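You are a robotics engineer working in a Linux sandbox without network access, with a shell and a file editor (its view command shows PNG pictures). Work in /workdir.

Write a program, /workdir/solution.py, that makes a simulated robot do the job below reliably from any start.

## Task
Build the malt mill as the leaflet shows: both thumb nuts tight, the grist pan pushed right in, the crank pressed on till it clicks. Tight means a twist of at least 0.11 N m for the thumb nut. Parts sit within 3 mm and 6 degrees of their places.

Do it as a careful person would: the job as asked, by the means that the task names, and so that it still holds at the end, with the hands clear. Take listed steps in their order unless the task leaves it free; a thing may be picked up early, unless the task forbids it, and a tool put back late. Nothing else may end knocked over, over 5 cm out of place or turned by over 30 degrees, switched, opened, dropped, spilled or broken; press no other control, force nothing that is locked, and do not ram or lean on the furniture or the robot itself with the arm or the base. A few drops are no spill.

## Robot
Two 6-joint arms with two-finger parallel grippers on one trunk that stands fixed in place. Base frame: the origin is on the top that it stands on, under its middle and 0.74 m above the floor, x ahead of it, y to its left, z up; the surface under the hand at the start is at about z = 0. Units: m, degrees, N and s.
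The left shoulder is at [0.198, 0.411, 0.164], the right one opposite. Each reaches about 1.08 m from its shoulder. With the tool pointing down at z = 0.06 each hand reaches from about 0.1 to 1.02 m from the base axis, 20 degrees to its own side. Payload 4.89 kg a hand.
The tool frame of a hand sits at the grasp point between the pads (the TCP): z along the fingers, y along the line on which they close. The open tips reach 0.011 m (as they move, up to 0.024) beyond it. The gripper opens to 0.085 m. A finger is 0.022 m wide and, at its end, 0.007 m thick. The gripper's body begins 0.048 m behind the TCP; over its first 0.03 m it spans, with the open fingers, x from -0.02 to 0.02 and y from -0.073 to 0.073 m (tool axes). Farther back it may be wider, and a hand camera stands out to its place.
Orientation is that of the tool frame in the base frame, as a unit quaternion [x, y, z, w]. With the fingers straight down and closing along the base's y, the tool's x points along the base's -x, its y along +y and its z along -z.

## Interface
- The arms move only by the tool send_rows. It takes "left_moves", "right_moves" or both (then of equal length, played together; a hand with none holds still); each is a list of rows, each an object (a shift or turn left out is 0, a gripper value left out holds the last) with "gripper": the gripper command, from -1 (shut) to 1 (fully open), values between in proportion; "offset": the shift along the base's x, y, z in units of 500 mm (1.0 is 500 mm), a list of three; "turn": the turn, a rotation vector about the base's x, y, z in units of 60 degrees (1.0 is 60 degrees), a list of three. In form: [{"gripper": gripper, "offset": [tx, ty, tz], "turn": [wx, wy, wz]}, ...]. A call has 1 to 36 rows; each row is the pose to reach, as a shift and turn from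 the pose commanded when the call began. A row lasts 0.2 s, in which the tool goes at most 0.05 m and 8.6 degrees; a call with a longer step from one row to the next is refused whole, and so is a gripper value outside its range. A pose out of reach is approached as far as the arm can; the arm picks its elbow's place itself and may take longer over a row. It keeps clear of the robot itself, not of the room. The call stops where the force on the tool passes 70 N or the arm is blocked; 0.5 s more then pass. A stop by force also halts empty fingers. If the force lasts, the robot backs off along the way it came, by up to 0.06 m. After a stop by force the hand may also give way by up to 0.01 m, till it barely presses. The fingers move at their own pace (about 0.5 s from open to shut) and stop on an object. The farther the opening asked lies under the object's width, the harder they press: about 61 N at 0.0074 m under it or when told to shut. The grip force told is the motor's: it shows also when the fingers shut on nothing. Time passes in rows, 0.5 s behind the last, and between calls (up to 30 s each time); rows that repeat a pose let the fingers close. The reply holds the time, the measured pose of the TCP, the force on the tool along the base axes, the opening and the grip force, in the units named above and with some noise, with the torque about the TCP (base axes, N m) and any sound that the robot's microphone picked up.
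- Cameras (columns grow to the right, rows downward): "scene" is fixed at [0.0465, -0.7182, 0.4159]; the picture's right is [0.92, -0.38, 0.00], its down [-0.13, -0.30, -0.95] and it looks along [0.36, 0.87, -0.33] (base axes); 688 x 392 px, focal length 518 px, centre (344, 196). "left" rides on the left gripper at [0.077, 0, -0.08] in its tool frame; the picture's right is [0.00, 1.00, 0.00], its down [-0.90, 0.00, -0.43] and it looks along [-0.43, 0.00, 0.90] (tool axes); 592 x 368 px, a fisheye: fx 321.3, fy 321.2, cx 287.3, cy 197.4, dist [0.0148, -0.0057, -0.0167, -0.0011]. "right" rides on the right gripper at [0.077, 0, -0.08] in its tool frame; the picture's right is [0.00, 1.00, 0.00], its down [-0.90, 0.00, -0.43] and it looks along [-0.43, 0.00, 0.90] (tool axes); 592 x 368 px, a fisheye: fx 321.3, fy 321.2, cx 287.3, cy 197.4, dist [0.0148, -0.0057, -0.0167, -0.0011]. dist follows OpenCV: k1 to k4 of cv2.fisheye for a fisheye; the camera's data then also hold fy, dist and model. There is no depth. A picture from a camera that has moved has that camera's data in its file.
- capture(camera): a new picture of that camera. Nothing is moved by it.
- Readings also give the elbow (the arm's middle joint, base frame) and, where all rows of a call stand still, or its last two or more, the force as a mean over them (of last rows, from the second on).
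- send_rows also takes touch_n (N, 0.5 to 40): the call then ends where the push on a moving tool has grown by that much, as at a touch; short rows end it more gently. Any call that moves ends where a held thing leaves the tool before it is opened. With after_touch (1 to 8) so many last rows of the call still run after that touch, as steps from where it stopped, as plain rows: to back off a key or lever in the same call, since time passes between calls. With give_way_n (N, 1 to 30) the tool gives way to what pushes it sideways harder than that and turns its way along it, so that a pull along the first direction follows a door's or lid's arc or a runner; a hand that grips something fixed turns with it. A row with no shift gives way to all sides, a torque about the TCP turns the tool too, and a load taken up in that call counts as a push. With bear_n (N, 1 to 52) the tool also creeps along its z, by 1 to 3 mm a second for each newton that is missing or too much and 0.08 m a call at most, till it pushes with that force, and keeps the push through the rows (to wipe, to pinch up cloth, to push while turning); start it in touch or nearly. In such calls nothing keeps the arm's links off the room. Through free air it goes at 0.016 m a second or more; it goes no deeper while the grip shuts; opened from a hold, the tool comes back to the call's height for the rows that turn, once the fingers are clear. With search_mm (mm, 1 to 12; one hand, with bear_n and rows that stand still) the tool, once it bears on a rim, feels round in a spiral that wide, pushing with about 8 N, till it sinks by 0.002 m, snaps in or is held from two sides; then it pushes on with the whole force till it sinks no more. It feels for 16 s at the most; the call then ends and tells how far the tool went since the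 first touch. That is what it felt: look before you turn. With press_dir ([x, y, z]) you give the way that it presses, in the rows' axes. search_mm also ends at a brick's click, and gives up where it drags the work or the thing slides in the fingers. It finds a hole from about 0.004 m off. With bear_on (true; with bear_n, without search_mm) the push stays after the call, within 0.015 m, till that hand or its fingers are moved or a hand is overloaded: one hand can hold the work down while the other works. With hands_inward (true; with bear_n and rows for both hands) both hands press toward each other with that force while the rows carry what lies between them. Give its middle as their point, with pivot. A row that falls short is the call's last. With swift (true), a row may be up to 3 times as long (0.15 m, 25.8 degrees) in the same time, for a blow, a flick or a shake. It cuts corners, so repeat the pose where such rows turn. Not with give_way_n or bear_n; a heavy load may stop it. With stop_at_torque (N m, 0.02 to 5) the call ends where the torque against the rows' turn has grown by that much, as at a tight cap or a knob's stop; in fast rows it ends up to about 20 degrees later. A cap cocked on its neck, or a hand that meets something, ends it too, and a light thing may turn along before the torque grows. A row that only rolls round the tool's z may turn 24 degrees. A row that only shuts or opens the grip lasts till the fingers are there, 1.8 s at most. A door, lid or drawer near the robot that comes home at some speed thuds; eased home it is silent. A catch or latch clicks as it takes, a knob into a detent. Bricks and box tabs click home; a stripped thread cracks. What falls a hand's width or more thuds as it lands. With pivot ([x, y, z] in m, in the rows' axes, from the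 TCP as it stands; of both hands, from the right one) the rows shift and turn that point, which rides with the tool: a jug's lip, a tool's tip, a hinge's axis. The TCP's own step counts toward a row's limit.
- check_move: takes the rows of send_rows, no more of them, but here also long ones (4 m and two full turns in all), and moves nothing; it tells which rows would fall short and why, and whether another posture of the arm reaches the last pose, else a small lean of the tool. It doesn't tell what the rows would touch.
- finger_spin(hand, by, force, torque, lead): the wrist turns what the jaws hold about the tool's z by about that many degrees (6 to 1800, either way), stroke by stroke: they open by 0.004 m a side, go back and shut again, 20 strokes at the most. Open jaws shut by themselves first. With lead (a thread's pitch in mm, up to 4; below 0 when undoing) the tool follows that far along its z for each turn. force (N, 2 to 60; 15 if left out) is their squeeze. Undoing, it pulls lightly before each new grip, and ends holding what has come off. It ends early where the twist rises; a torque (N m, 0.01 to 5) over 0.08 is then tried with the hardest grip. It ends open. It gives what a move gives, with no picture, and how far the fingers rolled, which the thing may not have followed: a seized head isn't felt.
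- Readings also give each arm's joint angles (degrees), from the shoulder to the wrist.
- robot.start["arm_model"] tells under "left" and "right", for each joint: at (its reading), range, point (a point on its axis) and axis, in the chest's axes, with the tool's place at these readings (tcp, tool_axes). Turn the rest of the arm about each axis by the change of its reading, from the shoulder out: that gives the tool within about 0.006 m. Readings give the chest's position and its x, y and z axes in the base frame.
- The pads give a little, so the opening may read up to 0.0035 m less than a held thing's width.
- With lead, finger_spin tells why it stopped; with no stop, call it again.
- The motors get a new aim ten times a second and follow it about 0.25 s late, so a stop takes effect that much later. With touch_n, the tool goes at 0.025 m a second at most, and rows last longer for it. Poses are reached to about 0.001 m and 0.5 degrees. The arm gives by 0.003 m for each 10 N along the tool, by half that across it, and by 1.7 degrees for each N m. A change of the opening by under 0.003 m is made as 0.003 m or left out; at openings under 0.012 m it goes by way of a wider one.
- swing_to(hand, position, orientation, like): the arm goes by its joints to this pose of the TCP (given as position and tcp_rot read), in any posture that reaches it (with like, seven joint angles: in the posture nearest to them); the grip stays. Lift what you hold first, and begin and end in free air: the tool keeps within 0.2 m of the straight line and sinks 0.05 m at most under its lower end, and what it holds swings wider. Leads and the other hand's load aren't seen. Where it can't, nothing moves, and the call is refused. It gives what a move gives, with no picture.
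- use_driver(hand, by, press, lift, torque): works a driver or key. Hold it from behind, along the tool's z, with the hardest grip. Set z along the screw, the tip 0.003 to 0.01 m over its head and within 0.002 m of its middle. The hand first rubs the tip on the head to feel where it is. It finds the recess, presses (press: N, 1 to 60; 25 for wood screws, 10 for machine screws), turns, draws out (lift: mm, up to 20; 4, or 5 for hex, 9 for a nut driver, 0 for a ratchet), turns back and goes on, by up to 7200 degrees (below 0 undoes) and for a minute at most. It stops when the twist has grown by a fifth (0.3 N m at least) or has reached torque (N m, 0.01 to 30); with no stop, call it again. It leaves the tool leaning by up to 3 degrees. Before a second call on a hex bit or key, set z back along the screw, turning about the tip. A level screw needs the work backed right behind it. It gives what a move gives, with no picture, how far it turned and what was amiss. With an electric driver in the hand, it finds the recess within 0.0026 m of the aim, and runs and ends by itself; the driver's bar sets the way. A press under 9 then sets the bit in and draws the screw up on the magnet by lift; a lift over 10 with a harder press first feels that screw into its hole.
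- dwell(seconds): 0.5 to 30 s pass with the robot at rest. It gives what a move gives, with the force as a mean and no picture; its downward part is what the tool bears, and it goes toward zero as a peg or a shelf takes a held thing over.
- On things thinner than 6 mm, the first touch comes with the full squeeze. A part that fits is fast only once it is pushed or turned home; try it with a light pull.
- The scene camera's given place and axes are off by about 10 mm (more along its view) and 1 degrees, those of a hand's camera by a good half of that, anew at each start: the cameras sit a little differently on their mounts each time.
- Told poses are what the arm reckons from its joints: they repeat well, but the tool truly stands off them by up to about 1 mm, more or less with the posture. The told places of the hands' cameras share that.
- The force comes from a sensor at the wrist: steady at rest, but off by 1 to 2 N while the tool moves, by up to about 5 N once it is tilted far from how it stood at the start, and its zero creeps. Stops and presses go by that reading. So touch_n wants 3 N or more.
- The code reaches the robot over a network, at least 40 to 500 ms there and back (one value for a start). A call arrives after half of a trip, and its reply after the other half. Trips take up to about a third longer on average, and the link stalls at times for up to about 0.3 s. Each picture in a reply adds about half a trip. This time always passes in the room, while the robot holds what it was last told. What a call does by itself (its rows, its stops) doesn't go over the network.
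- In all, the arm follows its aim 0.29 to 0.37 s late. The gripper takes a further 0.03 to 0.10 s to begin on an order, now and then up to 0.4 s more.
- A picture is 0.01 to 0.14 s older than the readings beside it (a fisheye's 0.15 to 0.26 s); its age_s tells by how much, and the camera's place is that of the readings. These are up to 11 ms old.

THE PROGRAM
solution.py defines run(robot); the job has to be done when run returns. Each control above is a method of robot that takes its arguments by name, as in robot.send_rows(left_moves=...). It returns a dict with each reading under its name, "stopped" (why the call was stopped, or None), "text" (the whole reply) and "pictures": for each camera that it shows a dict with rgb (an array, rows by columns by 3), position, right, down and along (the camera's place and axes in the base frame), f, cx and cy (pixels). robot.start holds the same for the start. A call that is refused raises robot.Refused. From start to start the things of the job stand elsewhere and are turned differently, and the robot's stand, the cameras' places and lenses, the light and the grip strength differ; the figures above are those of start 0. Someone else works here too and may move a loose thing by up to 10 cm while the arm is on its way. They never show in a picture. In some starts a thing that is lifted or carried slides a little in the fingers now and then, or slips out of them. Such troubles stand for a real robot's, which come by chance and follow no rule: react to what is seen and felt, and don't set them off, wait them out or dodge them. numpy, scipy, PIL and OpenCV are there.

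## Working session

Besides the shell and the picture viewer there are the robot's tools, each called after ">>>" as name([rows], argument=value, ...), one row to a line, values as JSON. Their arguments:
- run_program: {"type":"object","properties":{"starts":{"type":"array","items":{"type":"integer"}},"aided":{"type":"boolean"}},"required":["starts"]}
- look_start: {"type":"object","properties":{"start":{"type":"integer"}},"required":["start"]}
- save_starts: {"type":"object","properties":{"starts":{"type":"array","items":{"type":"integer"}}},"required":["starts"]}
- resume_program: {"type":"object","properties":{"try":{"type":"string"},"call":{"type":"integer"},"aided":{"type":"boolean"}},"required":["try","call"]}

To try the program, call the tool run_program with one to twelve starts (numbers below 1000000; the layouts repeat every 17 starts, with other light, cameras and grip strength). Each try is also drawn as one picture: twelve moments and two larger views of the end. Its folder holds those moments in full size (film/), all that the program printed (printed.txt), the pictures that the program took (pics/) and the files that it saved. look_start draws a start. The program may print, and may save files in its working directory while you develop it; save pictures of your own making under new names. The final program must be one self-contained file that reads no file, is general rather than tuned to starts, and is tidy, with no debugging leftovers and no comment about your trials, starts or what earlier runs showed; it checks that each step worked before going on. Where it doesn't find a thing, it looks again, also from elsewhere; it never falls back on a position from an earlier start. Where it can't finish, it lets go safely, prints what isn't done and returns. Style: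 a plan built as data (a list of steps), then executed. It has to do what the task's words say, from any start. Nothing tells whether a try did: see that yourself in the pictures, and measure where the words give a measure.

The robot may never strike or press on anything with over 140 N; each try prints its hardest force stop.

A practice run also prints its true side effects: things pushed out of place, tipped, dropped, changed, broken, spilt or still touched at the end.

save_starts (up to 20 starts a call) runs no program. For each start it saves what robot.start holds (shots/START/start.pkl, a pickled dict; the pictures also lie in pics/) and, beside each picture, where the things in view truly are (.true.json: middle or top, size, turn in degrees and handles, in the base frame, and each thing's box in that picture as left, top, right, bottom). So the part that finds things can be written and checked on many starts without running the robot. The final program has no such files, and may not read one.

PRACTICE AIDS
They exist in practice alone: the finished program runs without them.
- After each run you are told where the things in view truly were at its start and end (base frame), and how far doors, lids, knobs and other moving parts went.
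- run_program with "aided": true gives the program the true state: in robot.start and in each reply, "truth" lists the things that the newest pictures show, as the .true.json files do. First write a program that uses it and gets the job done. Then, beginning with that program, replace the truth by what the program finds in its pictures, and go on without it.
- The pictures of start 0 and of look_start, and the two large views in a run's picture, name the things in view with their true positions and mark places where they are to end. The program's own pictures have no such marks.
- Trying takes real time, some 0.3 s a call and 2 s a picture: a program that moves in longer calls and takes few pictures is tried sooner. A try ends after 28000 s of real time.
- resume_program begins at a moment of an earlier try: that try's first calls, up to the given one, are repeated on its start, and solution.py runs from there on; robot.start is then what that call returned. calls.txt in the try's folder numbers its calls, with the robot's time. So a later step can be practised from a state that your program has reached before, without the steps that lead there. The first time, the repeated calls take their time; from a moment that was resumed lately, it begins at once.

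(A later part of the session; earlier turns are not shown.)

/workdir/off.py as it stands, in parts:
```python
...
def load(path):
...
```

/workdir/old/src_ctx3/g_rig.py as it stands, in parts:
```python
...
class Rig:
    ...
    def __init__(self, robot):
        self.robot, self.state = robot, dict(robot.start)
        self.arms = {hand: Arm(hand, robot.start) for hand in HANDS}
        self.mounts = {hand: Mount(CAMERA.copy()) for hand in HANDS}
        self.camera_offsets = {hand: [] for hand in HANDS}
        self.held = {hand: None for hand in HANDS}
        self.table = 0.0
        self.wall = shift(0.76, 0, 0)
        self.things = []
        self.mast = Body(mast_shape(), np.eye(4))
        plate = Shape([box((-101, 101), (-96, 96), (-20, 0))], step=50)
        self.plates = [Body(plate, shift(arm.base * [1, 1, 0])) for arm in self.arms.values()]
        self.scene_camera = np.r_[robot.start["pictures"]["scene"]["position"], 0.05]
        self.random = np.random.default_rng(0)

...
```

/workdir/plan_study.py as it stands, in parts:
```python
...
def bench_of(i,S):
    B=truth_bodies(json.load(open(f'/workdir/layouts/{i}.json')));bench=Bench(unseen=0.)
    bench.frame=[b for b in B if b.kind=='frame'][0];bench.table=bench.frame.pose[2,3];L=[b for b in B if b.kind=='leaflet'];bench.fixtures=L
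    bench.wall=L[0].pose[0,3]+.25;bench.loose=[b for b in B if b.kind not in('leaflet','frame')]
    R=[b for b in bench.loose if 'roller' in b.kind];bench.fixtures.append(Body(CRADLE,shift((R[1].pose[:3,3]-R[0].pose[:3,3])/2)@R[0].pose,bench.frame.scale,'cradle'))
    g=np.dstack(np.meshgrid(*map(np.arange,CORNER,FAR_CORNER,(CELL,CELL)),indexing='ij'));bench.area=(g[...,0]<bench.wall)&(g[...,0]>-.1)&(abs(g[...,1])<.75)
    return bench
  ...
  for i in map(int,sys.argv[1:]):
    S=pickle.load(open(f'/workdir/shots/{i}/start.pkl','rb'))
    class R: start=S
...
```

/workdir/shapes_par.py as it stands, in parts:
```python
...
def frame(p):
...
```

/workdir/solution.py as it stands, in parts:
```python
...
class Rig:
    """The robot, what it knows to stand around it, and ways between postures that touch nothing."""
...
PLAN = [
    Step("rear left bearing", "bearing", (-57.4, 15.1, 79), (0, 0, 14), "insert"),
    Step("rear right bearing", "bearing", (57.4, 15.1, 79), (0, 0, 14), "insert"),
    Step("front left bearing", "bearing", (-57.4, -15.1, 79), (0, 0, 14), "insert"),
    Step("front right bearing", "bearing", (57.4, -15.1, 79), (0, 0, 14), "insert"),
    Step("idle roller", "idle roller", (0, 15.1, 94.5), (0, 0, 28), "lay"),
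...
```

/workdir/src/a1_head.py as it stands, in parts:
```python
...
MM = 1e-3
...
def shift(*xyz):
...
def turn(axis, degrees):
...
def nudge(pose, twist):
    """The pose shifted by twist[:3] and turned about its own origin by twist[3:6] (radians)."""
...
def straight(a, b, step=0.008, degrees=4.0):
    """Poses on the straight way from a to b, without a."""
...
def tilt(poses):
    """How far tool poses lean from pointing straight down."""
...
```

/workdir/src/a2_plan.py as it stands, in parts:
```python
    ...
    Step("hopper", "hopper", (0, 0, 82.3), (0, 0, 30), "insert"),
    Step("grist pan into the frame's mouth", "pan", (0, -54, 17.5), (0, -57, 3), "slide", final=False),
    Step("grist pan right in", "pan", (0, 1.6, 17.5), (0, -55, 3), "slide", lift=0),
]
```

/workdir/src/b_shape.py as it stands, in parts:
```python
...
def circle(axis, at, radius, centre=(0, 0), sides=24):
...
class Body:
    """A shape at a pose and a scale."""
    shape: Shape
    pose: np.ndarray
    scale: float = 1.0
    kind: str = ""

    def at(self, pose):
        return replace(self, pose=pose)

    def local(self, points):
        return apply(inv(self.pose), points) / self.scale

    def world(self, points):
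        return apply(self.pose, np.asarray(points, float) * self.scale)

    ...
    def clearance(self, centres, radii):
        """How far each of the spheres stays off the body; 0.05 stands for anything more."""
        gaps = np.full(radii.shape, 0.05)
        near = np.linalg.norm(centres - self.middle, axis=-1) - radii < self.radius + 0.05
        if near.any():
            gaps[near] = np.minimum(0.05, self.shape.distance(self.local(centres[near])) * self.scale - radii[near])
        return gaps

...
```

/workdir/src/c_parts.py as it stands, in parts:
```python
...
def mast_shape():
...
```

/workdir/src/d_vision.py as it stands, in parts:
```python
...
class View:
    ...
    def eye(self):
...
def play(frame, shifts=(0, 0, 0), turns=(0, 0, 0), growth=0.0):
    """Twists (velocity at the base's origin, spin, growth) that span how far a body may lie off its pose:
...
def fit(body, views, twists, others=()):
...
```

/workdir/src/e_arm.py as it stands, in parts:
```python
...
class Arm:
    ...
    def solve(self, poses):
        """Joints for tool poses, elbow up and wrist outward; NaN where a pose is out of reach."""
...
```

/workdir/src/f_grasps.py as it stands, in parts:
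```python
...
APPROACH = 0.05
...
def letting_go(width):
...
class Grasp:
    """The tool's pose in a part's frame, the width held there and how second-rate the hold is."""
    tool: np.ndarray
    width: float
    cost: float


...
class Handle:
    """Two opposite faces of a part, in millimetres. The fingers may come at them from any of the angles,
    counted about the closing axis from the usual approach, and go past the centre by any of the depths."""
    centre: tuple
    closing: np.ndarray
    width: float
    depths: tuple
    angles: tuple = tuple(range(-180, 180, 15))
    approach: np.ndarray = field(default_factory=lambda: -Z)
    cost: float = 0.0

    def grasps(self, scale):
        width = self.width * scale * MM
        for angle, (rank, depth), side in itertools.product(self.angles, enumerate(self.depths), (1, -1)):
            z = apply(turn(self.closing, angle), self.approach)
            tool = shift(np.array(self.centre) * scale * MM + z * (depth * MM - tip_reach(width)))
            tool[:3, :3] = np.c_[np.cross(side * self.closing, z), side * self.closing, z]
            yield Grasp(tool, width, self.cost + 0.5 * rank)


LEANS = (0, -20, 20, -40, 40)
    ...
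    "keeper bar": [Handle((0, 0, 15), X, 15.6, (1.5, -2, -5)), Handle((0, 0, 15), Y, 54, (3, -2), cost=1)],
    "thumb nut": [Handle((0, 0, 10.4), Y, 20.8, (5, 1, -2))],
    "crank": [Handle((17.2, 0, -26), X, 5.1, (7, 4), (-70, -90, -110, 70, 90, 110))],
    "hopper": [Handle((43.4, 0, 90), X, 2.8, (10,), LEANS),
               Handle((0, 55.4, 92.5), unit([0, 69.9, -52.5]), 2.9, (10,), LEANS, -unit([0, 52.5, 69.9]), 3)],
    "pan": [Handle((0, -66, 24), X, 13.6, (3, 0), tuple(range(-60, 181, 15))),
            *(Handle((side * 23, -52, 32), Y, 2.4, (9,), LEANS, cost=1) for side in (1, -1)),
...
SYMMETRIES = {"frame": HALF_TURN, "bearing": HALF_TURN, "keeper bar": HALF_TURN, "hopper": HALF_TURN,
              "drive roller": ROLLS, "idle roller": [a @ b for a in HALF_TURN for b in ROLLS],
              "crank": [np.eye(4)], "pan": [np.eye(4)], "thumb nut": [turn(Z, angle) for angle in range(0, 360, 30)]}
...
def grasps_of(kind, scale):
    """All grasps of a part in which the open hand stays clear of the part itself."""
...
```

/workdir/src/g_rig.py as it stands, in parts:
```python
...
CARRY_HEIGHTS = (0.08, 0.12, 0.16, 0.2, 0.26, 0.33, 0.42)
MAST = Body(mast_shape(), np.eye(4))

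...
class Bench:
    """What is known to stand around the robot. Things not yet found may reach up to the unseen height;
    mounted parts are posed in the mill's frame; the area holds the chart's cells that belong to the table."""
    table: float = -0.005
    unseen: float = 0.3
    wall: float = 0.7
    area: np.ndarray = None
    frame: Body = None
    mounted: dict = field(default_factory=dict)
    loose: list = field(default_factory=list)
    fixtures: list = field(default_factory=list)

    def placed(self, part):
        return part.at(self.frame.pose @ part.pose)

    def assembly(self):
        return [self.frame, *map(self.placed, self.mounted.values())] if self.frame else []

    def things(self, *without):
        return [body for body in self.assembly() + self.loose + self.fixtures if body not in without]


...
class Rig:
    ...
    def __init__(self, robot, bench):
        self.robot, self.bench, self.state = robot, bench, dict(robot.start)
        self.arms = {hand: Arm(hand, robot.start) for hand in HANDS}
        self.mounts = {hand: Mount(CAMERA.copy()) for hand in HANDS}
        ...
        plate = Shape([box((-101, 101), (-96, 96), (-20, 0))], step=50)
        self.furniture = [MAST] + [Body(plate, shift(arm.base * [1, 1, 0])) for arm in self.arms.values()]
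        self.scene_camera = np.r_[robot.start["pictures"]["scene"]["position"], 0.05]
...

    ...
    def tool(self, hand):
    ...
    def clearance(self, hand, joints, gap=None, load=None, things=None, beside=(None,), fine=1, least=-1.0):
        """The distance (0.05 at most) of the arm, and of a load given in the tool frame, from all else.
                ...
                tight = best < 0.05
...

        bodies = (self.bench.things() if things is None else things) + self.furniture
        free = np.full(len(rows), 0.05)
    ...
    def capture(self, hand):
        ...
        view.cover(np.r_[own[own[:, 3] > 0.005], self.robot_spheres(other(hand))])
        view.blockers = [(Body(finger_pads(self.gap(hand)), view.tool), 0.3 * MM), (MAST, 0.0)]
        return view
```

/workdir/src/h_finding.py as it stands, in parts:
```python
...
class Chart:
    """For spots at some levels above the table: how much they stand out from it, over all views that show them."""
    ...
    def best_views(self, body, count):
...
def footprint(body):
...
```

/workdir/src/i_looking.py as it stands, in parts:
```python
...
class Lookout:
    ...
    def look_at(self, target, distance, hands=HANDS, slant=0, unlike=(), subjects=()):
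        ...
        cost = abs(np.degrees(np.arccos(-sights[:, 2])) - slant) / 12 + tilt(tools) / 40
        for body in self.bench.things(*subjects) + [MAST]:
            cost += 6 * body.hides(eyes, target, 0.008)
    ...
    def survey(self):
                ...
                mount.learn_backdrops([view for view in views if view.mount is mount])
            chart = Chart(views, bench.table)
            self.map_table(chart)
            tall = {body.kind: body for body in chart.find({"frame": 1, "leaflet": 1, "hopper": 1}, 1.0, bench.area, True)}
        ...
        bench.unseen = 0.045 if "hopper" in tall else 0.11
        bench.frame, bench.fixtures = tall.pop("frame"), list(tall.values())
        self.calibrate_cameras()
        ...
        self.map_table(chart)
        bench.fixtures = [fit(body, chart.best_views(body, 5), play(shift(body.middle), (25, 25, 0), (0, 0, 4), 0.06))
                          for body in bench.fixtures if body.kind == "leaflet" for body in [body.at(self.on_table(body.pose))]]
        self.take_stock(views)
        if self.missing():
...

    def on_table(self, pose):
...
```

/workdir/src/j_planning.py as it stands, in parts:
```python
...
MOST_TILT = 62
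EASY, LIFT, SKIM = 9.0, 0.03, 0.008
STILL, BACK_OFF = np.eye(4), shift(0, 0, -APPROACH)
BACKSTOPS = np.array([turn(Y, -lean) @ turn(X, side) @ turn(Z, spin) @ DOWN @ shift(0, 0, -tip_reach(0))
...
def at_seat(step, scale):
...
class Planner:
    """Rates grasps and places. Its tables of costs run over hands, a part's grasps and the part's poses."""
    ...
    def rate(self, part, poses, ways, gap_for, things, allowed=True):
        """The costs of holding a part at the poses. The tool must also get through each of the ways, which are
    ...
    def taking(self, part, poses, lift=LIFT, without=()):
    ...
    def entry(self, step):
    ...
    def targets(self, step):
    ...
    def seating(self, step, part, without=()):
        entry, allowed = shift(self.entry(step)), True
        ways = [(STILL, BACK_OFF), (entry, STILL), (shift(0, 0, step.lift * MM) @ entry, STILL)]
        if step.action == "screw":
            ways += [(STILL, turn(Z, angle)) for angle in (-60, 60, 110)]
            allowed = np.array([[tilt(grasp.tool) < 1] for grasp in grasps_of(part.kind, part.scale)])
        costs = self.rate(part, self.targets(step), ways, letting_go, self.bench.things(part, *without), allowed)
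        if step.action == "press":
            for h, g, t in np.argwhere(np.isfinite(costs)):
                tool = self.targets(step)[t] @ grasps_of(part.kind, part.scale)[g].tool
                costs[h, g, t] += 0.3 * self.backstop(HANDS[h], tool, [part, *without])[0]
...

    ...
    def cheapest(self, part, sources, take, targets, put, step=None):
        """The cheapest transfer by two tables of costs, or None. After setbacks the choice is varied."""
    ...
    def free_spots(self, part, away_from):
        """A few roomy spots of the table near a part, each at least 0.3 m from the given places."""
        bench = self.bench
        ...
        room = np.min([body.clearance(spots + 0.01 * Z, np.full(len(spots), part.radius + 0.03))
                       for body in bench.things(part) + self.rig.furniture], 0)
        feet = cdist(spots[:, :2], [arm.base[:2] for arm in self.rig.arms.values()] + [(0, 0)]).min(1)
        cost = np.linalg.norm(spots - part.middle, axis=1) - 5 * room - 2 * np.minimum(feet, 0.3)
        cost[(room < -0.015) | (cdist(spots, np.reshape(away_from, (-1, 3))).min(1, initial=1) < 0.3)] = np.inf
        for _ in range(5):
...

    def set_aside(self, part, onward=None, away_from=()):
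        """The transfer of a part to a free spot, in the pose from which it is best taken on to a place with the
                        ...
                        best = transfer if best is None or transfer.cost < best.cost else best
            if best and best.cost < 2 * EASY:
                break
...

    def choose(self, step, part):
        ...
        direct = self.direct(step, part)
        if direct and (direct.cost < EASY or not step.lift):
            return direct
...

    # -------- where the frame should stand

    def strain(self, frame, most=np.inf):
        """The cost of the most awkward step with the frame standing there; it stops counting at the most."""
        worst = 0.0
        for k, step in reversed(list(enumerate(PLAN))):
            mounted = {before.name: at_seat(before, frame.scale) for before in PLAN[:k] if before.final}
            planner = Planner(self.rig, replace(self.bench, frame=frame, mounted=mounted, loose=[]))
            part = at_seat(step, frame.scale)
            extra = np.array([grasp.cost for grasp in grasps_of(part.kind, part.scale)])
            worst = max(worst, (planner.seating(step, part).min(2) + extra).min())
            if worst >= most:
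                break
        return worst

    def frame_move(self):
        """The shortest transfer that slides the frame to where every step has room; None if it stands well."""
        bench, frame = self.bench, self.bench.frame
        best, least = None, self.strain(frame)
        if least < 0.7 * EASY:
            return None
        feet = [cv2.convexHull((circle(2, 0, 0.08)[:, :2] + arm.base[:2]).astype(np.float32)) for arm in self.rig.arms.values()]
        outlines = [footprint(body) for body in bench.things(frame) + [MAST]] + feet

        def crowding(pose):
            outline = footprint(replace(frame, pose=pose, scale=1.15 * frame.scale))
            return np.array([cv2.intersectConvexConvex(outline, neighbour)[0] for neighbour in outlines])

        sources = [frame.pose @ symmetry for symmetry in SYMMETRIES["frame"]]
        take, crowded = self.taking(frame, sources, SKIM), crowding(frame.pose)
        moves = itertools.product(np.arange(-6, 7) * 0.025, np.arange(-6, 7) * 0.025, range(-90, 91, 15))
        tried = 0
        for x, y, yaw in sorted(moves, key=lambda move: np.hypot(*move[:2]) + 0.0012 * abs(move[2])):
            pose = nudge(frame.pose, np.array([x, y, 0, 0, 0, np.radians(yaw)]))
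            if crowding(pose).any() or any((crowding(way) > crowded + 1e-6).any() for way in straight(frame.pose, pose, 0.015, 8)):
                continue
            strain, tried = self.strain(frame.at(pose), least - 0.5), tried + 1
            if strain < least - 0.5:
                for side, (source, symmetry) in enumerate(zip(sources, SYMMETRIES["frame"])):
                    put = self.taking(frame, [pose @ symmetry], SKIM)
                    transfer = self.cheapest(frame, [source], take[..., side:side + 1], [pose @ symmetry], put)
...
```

```bash
cd /workdir && cat > /tmp/d1.py <<'E'
__name__='x';exec(open('/workdir/plan_study.py').read())
def why(rig,hand,T,gap,things):
    q=rig.arms[hand].solve(T)
    if np.isnan(q).any(): return 'ik'
    if tilt(T)>62: return 'tilt'
    fur=rig.furniture;out=[]
    rig.furniture=[];base=rig.clearance(hand,q,gap,things=[],beside=PARKINGS)[0]
    if base<.004: out.append(f'self{base*1e3:.0f}')
    for b in things+fur:
        c=rig.clearance(hand,q,gap,things=[b],beside=PARKINGS)[0]
        if c<min(.002,base): out.append(f'{(b.kind or ("mast" if b is MAST else "plate"))[:5]}{c*1e3:.0f}')
    rig.furniture=fur;return ','.join(out) or 'ok'
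if __name__=='x':
 for i in map(int,sys.argv[1:]):
    S=pickle.load(open(f'/workdir/shots/{i}/start.pkl','rb'))
    class R: start=S
    bench=bench_of(i,S);rig=Rig(R,bench);frame=bench.frame;out=[]
    for k,step in enumerate(PLAN):
        mounted = {before.name: at_seat(before, frame.scale) for before in PLAN[:k] if before.final}
        P=Planner(rig,replace(bench,mounted=mounted,loose=[]));part=at_seat(step,frame.scale);G=grasps_of(part.kind,part.scale);t=time.time()
        c=P.seating(step,part);out.append(f'{step.kind[:6]} {c[0].min():.1f}/{c[1].min():.1f}')
        if k==12 and not np.isfinite(c).any():
            for g in G:
                T=P.targets(step)[0]@g.tool
                if tilt(T)<21: print((g.tool[:3,3]*1e3).round(),g.tool[:3,0].round(1),[why(rig,'right',M@T,letting_go(g.width),P.bench.things()) for M in (np.eye(4),shift(P.entry(step)),shift(P.entry(step)+.03*Z))])
    print(i,' | '.join(out))
E
OMP_NUM_THREADS=1 python3 /tmp/d1.py 4 11 7
```

```text
[  0. -67.  46.] [-0.  1.  0.] ['hoppe-21', 'ok', 'ok']
[  0. -67.  46.] [ 0. -1.  0.] ['ok', 'ok', 'ok']
[  0. -67.  49.] [-0.  1.  0.] ['hoppe-22', 'ok', 'ok']
[  0. -67.  49.] [ 0. -1.  0.] ['hoppe0', 'ok', 'ok']
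[  0. -73.  45.] [-0.   1.   0.3] ['hoppe-6', 'ok', 'ok']
[  0. -73.  45.] [ 0.  -1.  -0.3] ['ok', 'mast-7', 'ok']
[  0. -73.  48.] [-0.   1.   0.3] ['hoppe-7', 'ok', 'ok']
[  0. -73.  48.] [ 0.  -1.  -0.3] ['ok', 'mast-4', 'ok']
[ 23. -53.  48.] [-1.  0.  0.] ['hoppe1', 'ok', 'ok']
[ 23. -53.  48.] [ 1. -0.  0.] ['hoppe1', 'ok', 'ok']
[ 18. -53.  47.] [-0.9  0.  -0.3] ['hoppe2', 'ok', 'ok']
[ 18. -53.  47.] [ 0.9 -0.   0.3] ['hoppe2', 'ok', 'ok']
[ 29. -53.  47.] [-0.9  0.   0.3] ['hoppe-0', 'ok', 'ok']
[ 29. -53.  47.] [ 0.9  0.  -0.3] ['hoppe-0', 'ok', 'ok']
[-23. -53.  48.] [-1.  0.  0.] ['hoppe1', 'ok', 'ok']
[-23. -53.  48.] [ 1. -0.  0.] ['hoppe1', 'ok', 'ok']
[-29. -53.  47.] [-0.9  0.  -0.3] ['hoppe-0', 'ok', 'ok']
[-29. -53.  47.] [ 0.9 -0.   0.3] ['hoppe-0', 'ok', 'ok']
[-18. -53.  47.] [-0.9  0.   0.3] ['hoppe2', 'ok', 'ok']
[-18. -53.  47.] [ 0.9  0.  -0.3] ['hoppe2', 'ok', 'ok']
[43.  0. 48.] [-0.  1.  0.] ['frame-13,thumb2,hoppe-42', 'hoppe-19', 'hoppe-18']
[43.  0. 48.] [ 0. -1.  0.] ['frame-13,thumb-8,hoppe-42', 'hoppe-11', 'hoppe-14']
[43.  5. 47.] [ 0.   0.9 -0.3] ['frame-13,beari-8,drive-13,keepe-8,thumb-14,crank-2,hoppe-42', 'frame-13,beari-9,beari-9,idle -4,drive-4,keepe-18,thumb-17,hoppe-33', 'thumb-7,hoppe-26']
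[43.  5. 47.] [ 0.  -0.9  0.3] ['frame-13,beari-2,beari-8,idle -1,drive-13,keepe-10,thumb-14,crank-2,hoppe-42', 'keepe-4,hoppe-33', 'hoppe-26']
[43. -5. 47.] [-0.   0.9  0.3] ['frame-8,hoppe-19', 'hoppe-12', 'ok']
[43. -5. 47.] [ 0.  -0.9 -0.3] ['frame-8,hoppe-20', 'ok', 'ok']
[-43.   0.  48.] [-0.  1.  0.] ['frame-13,thumb2,hoppe-42', 'hoppe-19', 'hoppe-18']
[-43.   0.  48.] [ 0. -1.  0.] ['frame-13,thumb-8,hoppe-42', 'hoppe-11', 'hoppe-14']
[-43.   5.  47.] [ 0.   0.9 -0.3] ['frame-13,beari-8,drive-13,keepe-8,thumb-14,hoppe-42', 'frame-13,beari-9,beari-9,idle -4,drive-4,keepe-18,thumb-17,hoppe-33', 'thumb-7,hoppe-26']
[-43.   5.  47.] [ 0.  -0.9  0.3] ['frame-13,beari-2,beari-8,idle -1,drive-13,keepe-10,thumb-14,hoppe-42', 'keepe-4,hoppe-33', 'hoppe-26']
[-43.  -5.  47.] [-0.   0.9  0.3] ['frame-8,hoppe-19', 'hoppe-12', 'ok']
[-43.  -5.  47.] [ 0.  -0.9 -0.3] ['frame-8,hoppe-20', 'ok', 'ok']
4 bearin 0.3/0.3 | bearin 0.3/0.3 | bearin 0.3/0.3 | bearin 0.3/0.3 | idle r 0.7/0.7 | drive  2.9/2.9 | keeper 0.3/0.3 | keeper 0.3/0.3 | thumb  0.3/0.3 | thumb  0.3/0.3 | crank 1.8/0.8 | hopper 0.3/0.3 | pan inf/inf | pan 2.4/2.4
11 bearin 0.3/0.3 | bearin 0.3/0.3 | bearin 0.3/0.3 | bearin 0.3/0.3 | idle r 0.8/0.8 | drive  inf/inf | keeper 0.3/0.3 | keeper 0.3/0.3 | thumb  0.3/0.3 | thumb  0.3/0.3 | crank 1.5/0.8 | hopper 0.3/0.3 | pan 0.9/0.8 | pan inf/2.5
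7 bearin 0.3/0.3 | bearin 0.6/0.4 | bearin 0.3/0.3 | bearin 0.3/0.3 | idle r 0.8/0.8 | drive  inf/inf | keeper 0.3/0.3 | keeper 0.4/0.3 | thumb  0.3/0.3 | thumb  0.4/0.3 | crank inf/inf | hopper 0.3/0.3 | pan 0.9/1.4 | pan 2.5/3.1
```

```bash
cd /workdir && cat > sub.py <<'E'
def sub(p,a,b,n=1):
    p='/workdir/src/'+p if '/' not in p else p
    s=open(p).read();assert s.count(a)>=1,(p,a);assert n!=1 or s.count(a)==1,('many',p,a);open(p,'w').write(s.replace(a,b))
E
python3 - <<'E'
from sub import sub
sub('a2_plan.py','drop=6','drop=8')
sub('a2_plan.py','(0, -54, 17.5), (0, -57, 3)','(0, -57, 17.5), (0, -53, 3)')
sub('a2_plan.py','(0, -55, 3)','(0, -58, 3)')
sub('f_grasps.py','''    """The tool's pose in a part's frame, the width held there and how second-rate the hold is."""
    tool: np.ndarray
    width: float
    cost: float
''','''    """The tool's pose in a part's frame, the width held there, how second-rate the hold is, and whether the
    part can be mounted with it or only carried."""
    tool: np.ndarray
    width: float
    cost: float
    mounts: bool
''')
sub('f_grasps.py','''    cost: float = 0.0

''','''    cost: float = 0.0
    mounts: bool = True

''')
sub('f_grasps.py','self.cost + 0.5 * rank)','self.cost + 0.5 * rank, self.mounts)')
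sub('f_grasps.py','''[Handle((0, 0, 10.4), Y, 20.8, (5, 1, -2))],''','''[Handle((0, 0, 10.4), Y, 20.8, (5, 1), (0,)),
                  Handle((0, 0, 10.4), Y, 20.8, (5, 1, -2), tuple(range(15, 360, 15)), mounts=False),
                  Handle((0, 0, 10.4), Y, 20.8, (-2,), (0,), cost=1, mounts=False)],''')
sub('f_grasps.py','''(7, 4), (-70, -90, -110, 70, 90, 110))],''','''(7, 4), (-70, -90, -110, 70, 90, 110)),
              *(Handle(centre, Z, 21, (6, 2), LEANS, side * Y, 1, False)
                for centre in ((7, 0, 0), (38, 0, -66.1), (60, 0, -66.1)) for side in (1, -1))],''')
sub('f_grasps.py','tuple(range(-60, 181, 15))','(*range(-60, 181, 15), 7.5, 22.5, 37.5)')
sub('j_planning.py','''        entry, allowed = shift(self.entry(step)), True
        ways = [(STILL, BACK_OFF), (entry, STILL), (shift(0, 0, step.lift * MM) @ entry, STILL)]
        if step.action == "screw":
            ways += [(STILL, turn(Z, angle)) for angle in (-60, 60, 110)]
            allowed = np.array([[tilt(grasp.tool) < 1] for grasp in grasps_of(part.kind, part.scale)])
        costs = self.rate(part, self.targets(step), ways, letting_go, self.bench.things(part, *without), allowed)
''','''        entry, grasps = shift(self.entry(step)), grasps_of(part.kind, part.scale)
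        ways = [(STILL, RETREAT), (entry, STILL), (shift(0, 0, step.lift * MM) @ entry, STILL)]
        if step.action == "screw":
            ways += [(STILL, turn(Z, angle)) for angle in (-60, 60, 110)]
        costs = self.rate(part, self.targets(step), ways, letting_go, self.bench.things(part, *without),
                          [[grasp.mounts] for grasp in grasps])
''')
sub('j_planning.py','@ grasps_of(part.kind, part.scale)[g].tool','@ grasps[g].tool')
sub('j_planning.py','STILL, BACK_OFF = np.eye(4), shift(0, 0, -APPROACH)','STILL, BACK_OFF, RETREAT = np.eye(4), shift(0, 0, -APPROACH), shift(0, 0, -0.035)')
# margins
sub('b_shape.py','''    """A shape at a pose and a scale."""''','''    """A shape at a pose and a scale, and a margin to be kept from it."""''')
sub('b_shape.py','''    kind: str = ""
''','''    kind: str = ""
    margin: float = 0.0
''')
sub('b_shape.py','''        gaps = np.full(radii.shape, 0.05)
''','''        gaps, radii = np.full(radii.shape, 0.05), radii + self.margin
''')
sub('g_rig.py','''    fixtures: list = field(default_factory=list)
''','''    fixtures: list = field(default_factory=lambda: [MAST])
''')
sub('g_rig.py','self.furniture = [MAST] + [Body(plate','self.plates = [Body(plate')
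sub('g_rig.py','+ self.furniture','+ self.plates')
sub('g_rig.py','''view.tool), 0.3 * MM), (MAST, 0.0)]''','''view.tool), 0.3 * MM)]''')
sub('g_rig.py','MAST = Body(mast_shape(), np.eye(4))','MAST = Body(mast_shape(), np.eye(4), kind="mast")')
sub('j_planning.py','self.rig.furniture','self.rig.plates')
sub('i_looking.py','self.bench.things(*subjects) + [MAST]','self.bench.things(*subjects)')
sub('i_looking.py','chart = Chart(views, bench.table)\n','chart = Chart(views, bench.table, [MAST])\n',2)
sub('i_looking.py','''        bench.frame, bench.fixtures = tall.pop("frame"), list(tall.values())''','''        bench.frame, bench.fixtures = tall.pop("frame"), [MAST, *tall.values()]''')
sub('i_looking.py','''        bench.fixtures = [fit(body, chart.best_views(body, 5), play(shift(body.middle), (25, 25, 0), (0, 0, 4), 0.06))
                          for body in bench.fixtures if body.kind == "leaflet" for body in [body.at(self.on_table(body.pose))]]
''','''        bench.fixtures = [MAST]
        if "leaflet" in tall:
            leaflet = tall["leaflet"].at(self.on_table(tall["leaflet"].pose))
            bench.fixtures.append(fit(leaflet, chart.best_views(leaflet, 5), play(shift(leaflet.middle), (25, 25, 0), (0, 0, 4), 0.06)))
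''')
s=open('src/j_planning.py').read()
s=s[:s.index('    # -------- where the frame should stand')]+'''    # -------- where the frame should stand

    def strain(self, frame, most=np.inf):
        """The cost of the most awkward step with the frame standing there; it stops counting at the most."""
        worst, fixtures = 0.0, [replace(body, margin=0.006) for body in self.bench.fixtures]
        for k, step in reversed(list(enumerate(PLAN))):
            mounted = {before.name: at_seat(before, frame.scale) for before in PLAN[:k] if before.final}
            planner = Planner(self.rig, replace(self.bench, frame=frame, mounted=mounted, loose=[], fixtures=fixtures))
            worst = max(worst, planner.seating(step, at_seat(step, frame.scale)).min())
            if worst >= most:
                break
        return worst

    def slides(self):
        """Poses that the frame could slide to, the handiest first, each with the loose parts in its way."""
        bench, frame = self.bench, self.bench.frame
        feet = [cv2.convexHull((circle(2, 0, 0.08)[:, :2] + arm.base[:2]).astype(np.float32)) for arm in self.rig.arms.values()]
        outlines = [footprint(body) for body in bench.loose + bench.fixtures] + feet

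        def crowding(pose):
            outline = footprint(replace(frame, pose=pose, scale=1.15 * frame.scale))
            return np.array([cv2.intersectConvexConvex(outline, neighbour)[0] for neighbour in outlines])

        crowded, found = crowding(frame.pose), []
        for x, y, yaw in itertools.product(np.arange(-6, 7) * 0.025, np.arange(-6, 7) * 0.025, range(-90, 91, 15)):
            pose = nudge(frame.pose, np.array([x, y, 0, 0, 0, np.radians(yaw)]))
            hit = crowding(pose) > 0
            if not hit[len(bench.loose):].any() and 0.1 < pose[0, 3] < bench.wall - 0.14:
                hit |= (np.array([crowding(way) for way in straight(frame.pose, pose, 0.02, 10)]) > crowded + 1e-6).any(0)
                if not hit[len(bench.loose):].any():
                    found.append((np.hypot(x, y) + 0.0012 * abs(yaw) + 0.06 * hit.sum(), pose, list(itertools.compress(bench.loose, hit))))
        return [option[1:] for option in sorted(found, key=lambda option: option[0])]

    def frame_move(self):
        """The next transfer that brings the frame to where every step has room; None if it stands well."""
        frame, best = self.bench.frame, None
        least = self.strain(frame)
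        sources = [frame.pose @ symmetry for symmetry in SYMMETRIES["frame"]]
        for count, (pose, blockers) in enumerate(self.slides() if least > EASY_STEP else ()):
            strain = self.strain(frame.at(pose), least - 0.5)
            if strain < least - 0.5:
                targets = [pose @ symmetry for symmetry in SYMMETRIES["frame"]]
                take, put = (self.taking(frame, poses, SKIM, blockers) for poses in (sources, targets))
                transfers = [self.cheapest(frame, [sources[k]], take[..., [k]], [targets[k]], put[..., [k]]) for k in (0, 1)]
                transfer = min(filter(None, transfers), key=lambda option: option.cost, default=None)
                if transfer and blockers:
                    transfer = self.set_aside(blockers[0], away_from=[frame.middle, pose[:3, 3]])
                if transfer:
                    best, least = transfer, strain
            if least <= EASY_STEP or count > (40 if best else 500):
                break
        return best
'''
s=s.replace('EASY, LIFT, SKIM = 9.0, 0.03, 0.008','EASY_STEP, EASY_TRANSFER = 4.5, 9.0\nLIFT, SKIM = 0.03, 0.008').replace('2 * EASY:','2 * EASY_TRANSFER:').replace('direct.cost < EASY or','direct.cost < EASY_TRANSFER or')
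s=s.replace('each at least 0.3 m from the given places','well away from the given places').replace('.min(1, initial=1) < 0.3)]','.min(1, initial=1) < 0.2 + part.radius)]')
open('src/j_planning.py','w').write(s)
sub('/workdir/plan_study.py','bench.fixtures=L','bench.fixtures=L+[MAST]')
sub('/workdir/plan_study.py','''    if mv:
''','''    while mv and mv.part.kind!='frame': out.append(f'({mv.part.kind} aside)');mv.part.pose=mv.target;mv=P.frame_move()
    if mv:
''')
E
(OMP_NUM_THREADS=1 timeout 550 python3 plan_study.py 3 4 5 6 7 > /tmp/p1.txt 2>&1 &  OMP_NUM_THREADS=1 timeout 550 python3 plan_study.py 9 10 11 12 13 14 15 16 > /tmp/p2.txt 2>&1; wait); cat /tmp/p1.txt /tmp/p2.txt
```

```text
3: strain inf MOVE [ 25. -50.] 15 c0.5 -> 2.5 [11s] r0.7 r0.8 l0.9 r1.0 l1.1 r2.9 r0.8 r1.2 l0.8 (thumb nut aside r3.5) r0.8 r3.8 r0.5 r1.0 r4.3 [29s]
4: strain 2.6 [10s] r0.7 r0.9 r1.1 r1.7 l1.1 l2.9 l0.8 r0.8 l0.8 l1.0 r3.8 l0.5 r1.4 r5.0 [27s]
5: strain 2.6 [9s] r0.8 r0.9 r2.2 (bearing aside r7.4) r1.6 l1.2 l3.0 l0.8 r1.7 r0.8 r0.8 r4.2 l0.5 (pan aside l3.0) r1.3 r4.0 [26s]
6: strain inf MOVE [0. 0.] 15 c0.5 -> 2.6 [10s] l0.9 r1.4 l2.2 l4.4 l1.2 l3.0 r0.8 r1.3 r0.8 l0.8 r3.9 r0.5 r1.2 r4.6 [24s]
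7: strain inf MOVE [25.  0.] 15 c0.5 -> 2.7 [13s] r0.9 r1.1 r1.1 r1.6 l1.2 r3.1 r0.8 r0.8 l0.9 l1.4 (crank aside r52.1) (crank aside r52.0) (crank aside r51.4) (crank aside r51.4) (crank aside r51.4) r0.5 l1.4 l4.3 [79s]
9: strain inf MOVE [0. 0.] -15 c0.5 -> 2.6 [11s] l0.8 r0.8 l1.1 r4.0 l1.2 l3.0 r0.8 r0.8 l0.9 l2.0 (crank aside l8.4) r3.9 l0.5 r1.2 r4.2 [29s]
10: strain inf MOVE [-0.  0.] 15 c0.5 -> 2.5 [11s] r0.7 r0.8 l1.7 r1.8 l1.1 l2.9 l0.8 l2.7 r0.8 r0.8 r3.8 r0.5 l2.6 r4.0 [26s]
11: strain 2.7 [8s] l0.8 l0.9 l0.9 l1.2 r1.2 r3.1 r0.8 l1.2 l0.9 l0.9 r3.8 l0.5 l1.8 r4.2 [21s]
12: strain 3.1 [8s] l0.8 r0.8 r0.8 l1.3 l1.2 r3.1 r0.9 r1.4 l0.9 r2.4 l4.2 r0.5 l1.7 l5.8 [23s]
13: strain 2.5 [8s] l0.8 l0.8 r1.1 r1.6 l1.1 l2.9 l0.8 l1.5 l0.8 none r2.6 r0.5 l2.0 l4.3 [19s]
14: strain 3.2 [8s] r0.8 r0.9 l1.0 r1.2 r1.2 l3.1 r0.9 r2.1 l0.9 l0.9 l4.2 l0.5 (pan aside l5.3) r2.2 r6.0 [25s]
15: strain inf MOVE [0. 0.] 15 c0.5 -> 2.6 [12s] r0.7 l0.9 l0.9 r1.1 l1.2 l2.9 r0.9 r1.6 l0.8 l0.8 r4.5 l0.5 l1.6 r4.4 [29s]
16: strain 2.5 [9s] l0.7 l0.7 r0.7 l0.7 r1.1 r3.2 l0.8 l0.9 l0.9 l0.9 r3.8 l0.5 l1.0 l3.9 [23s]
```

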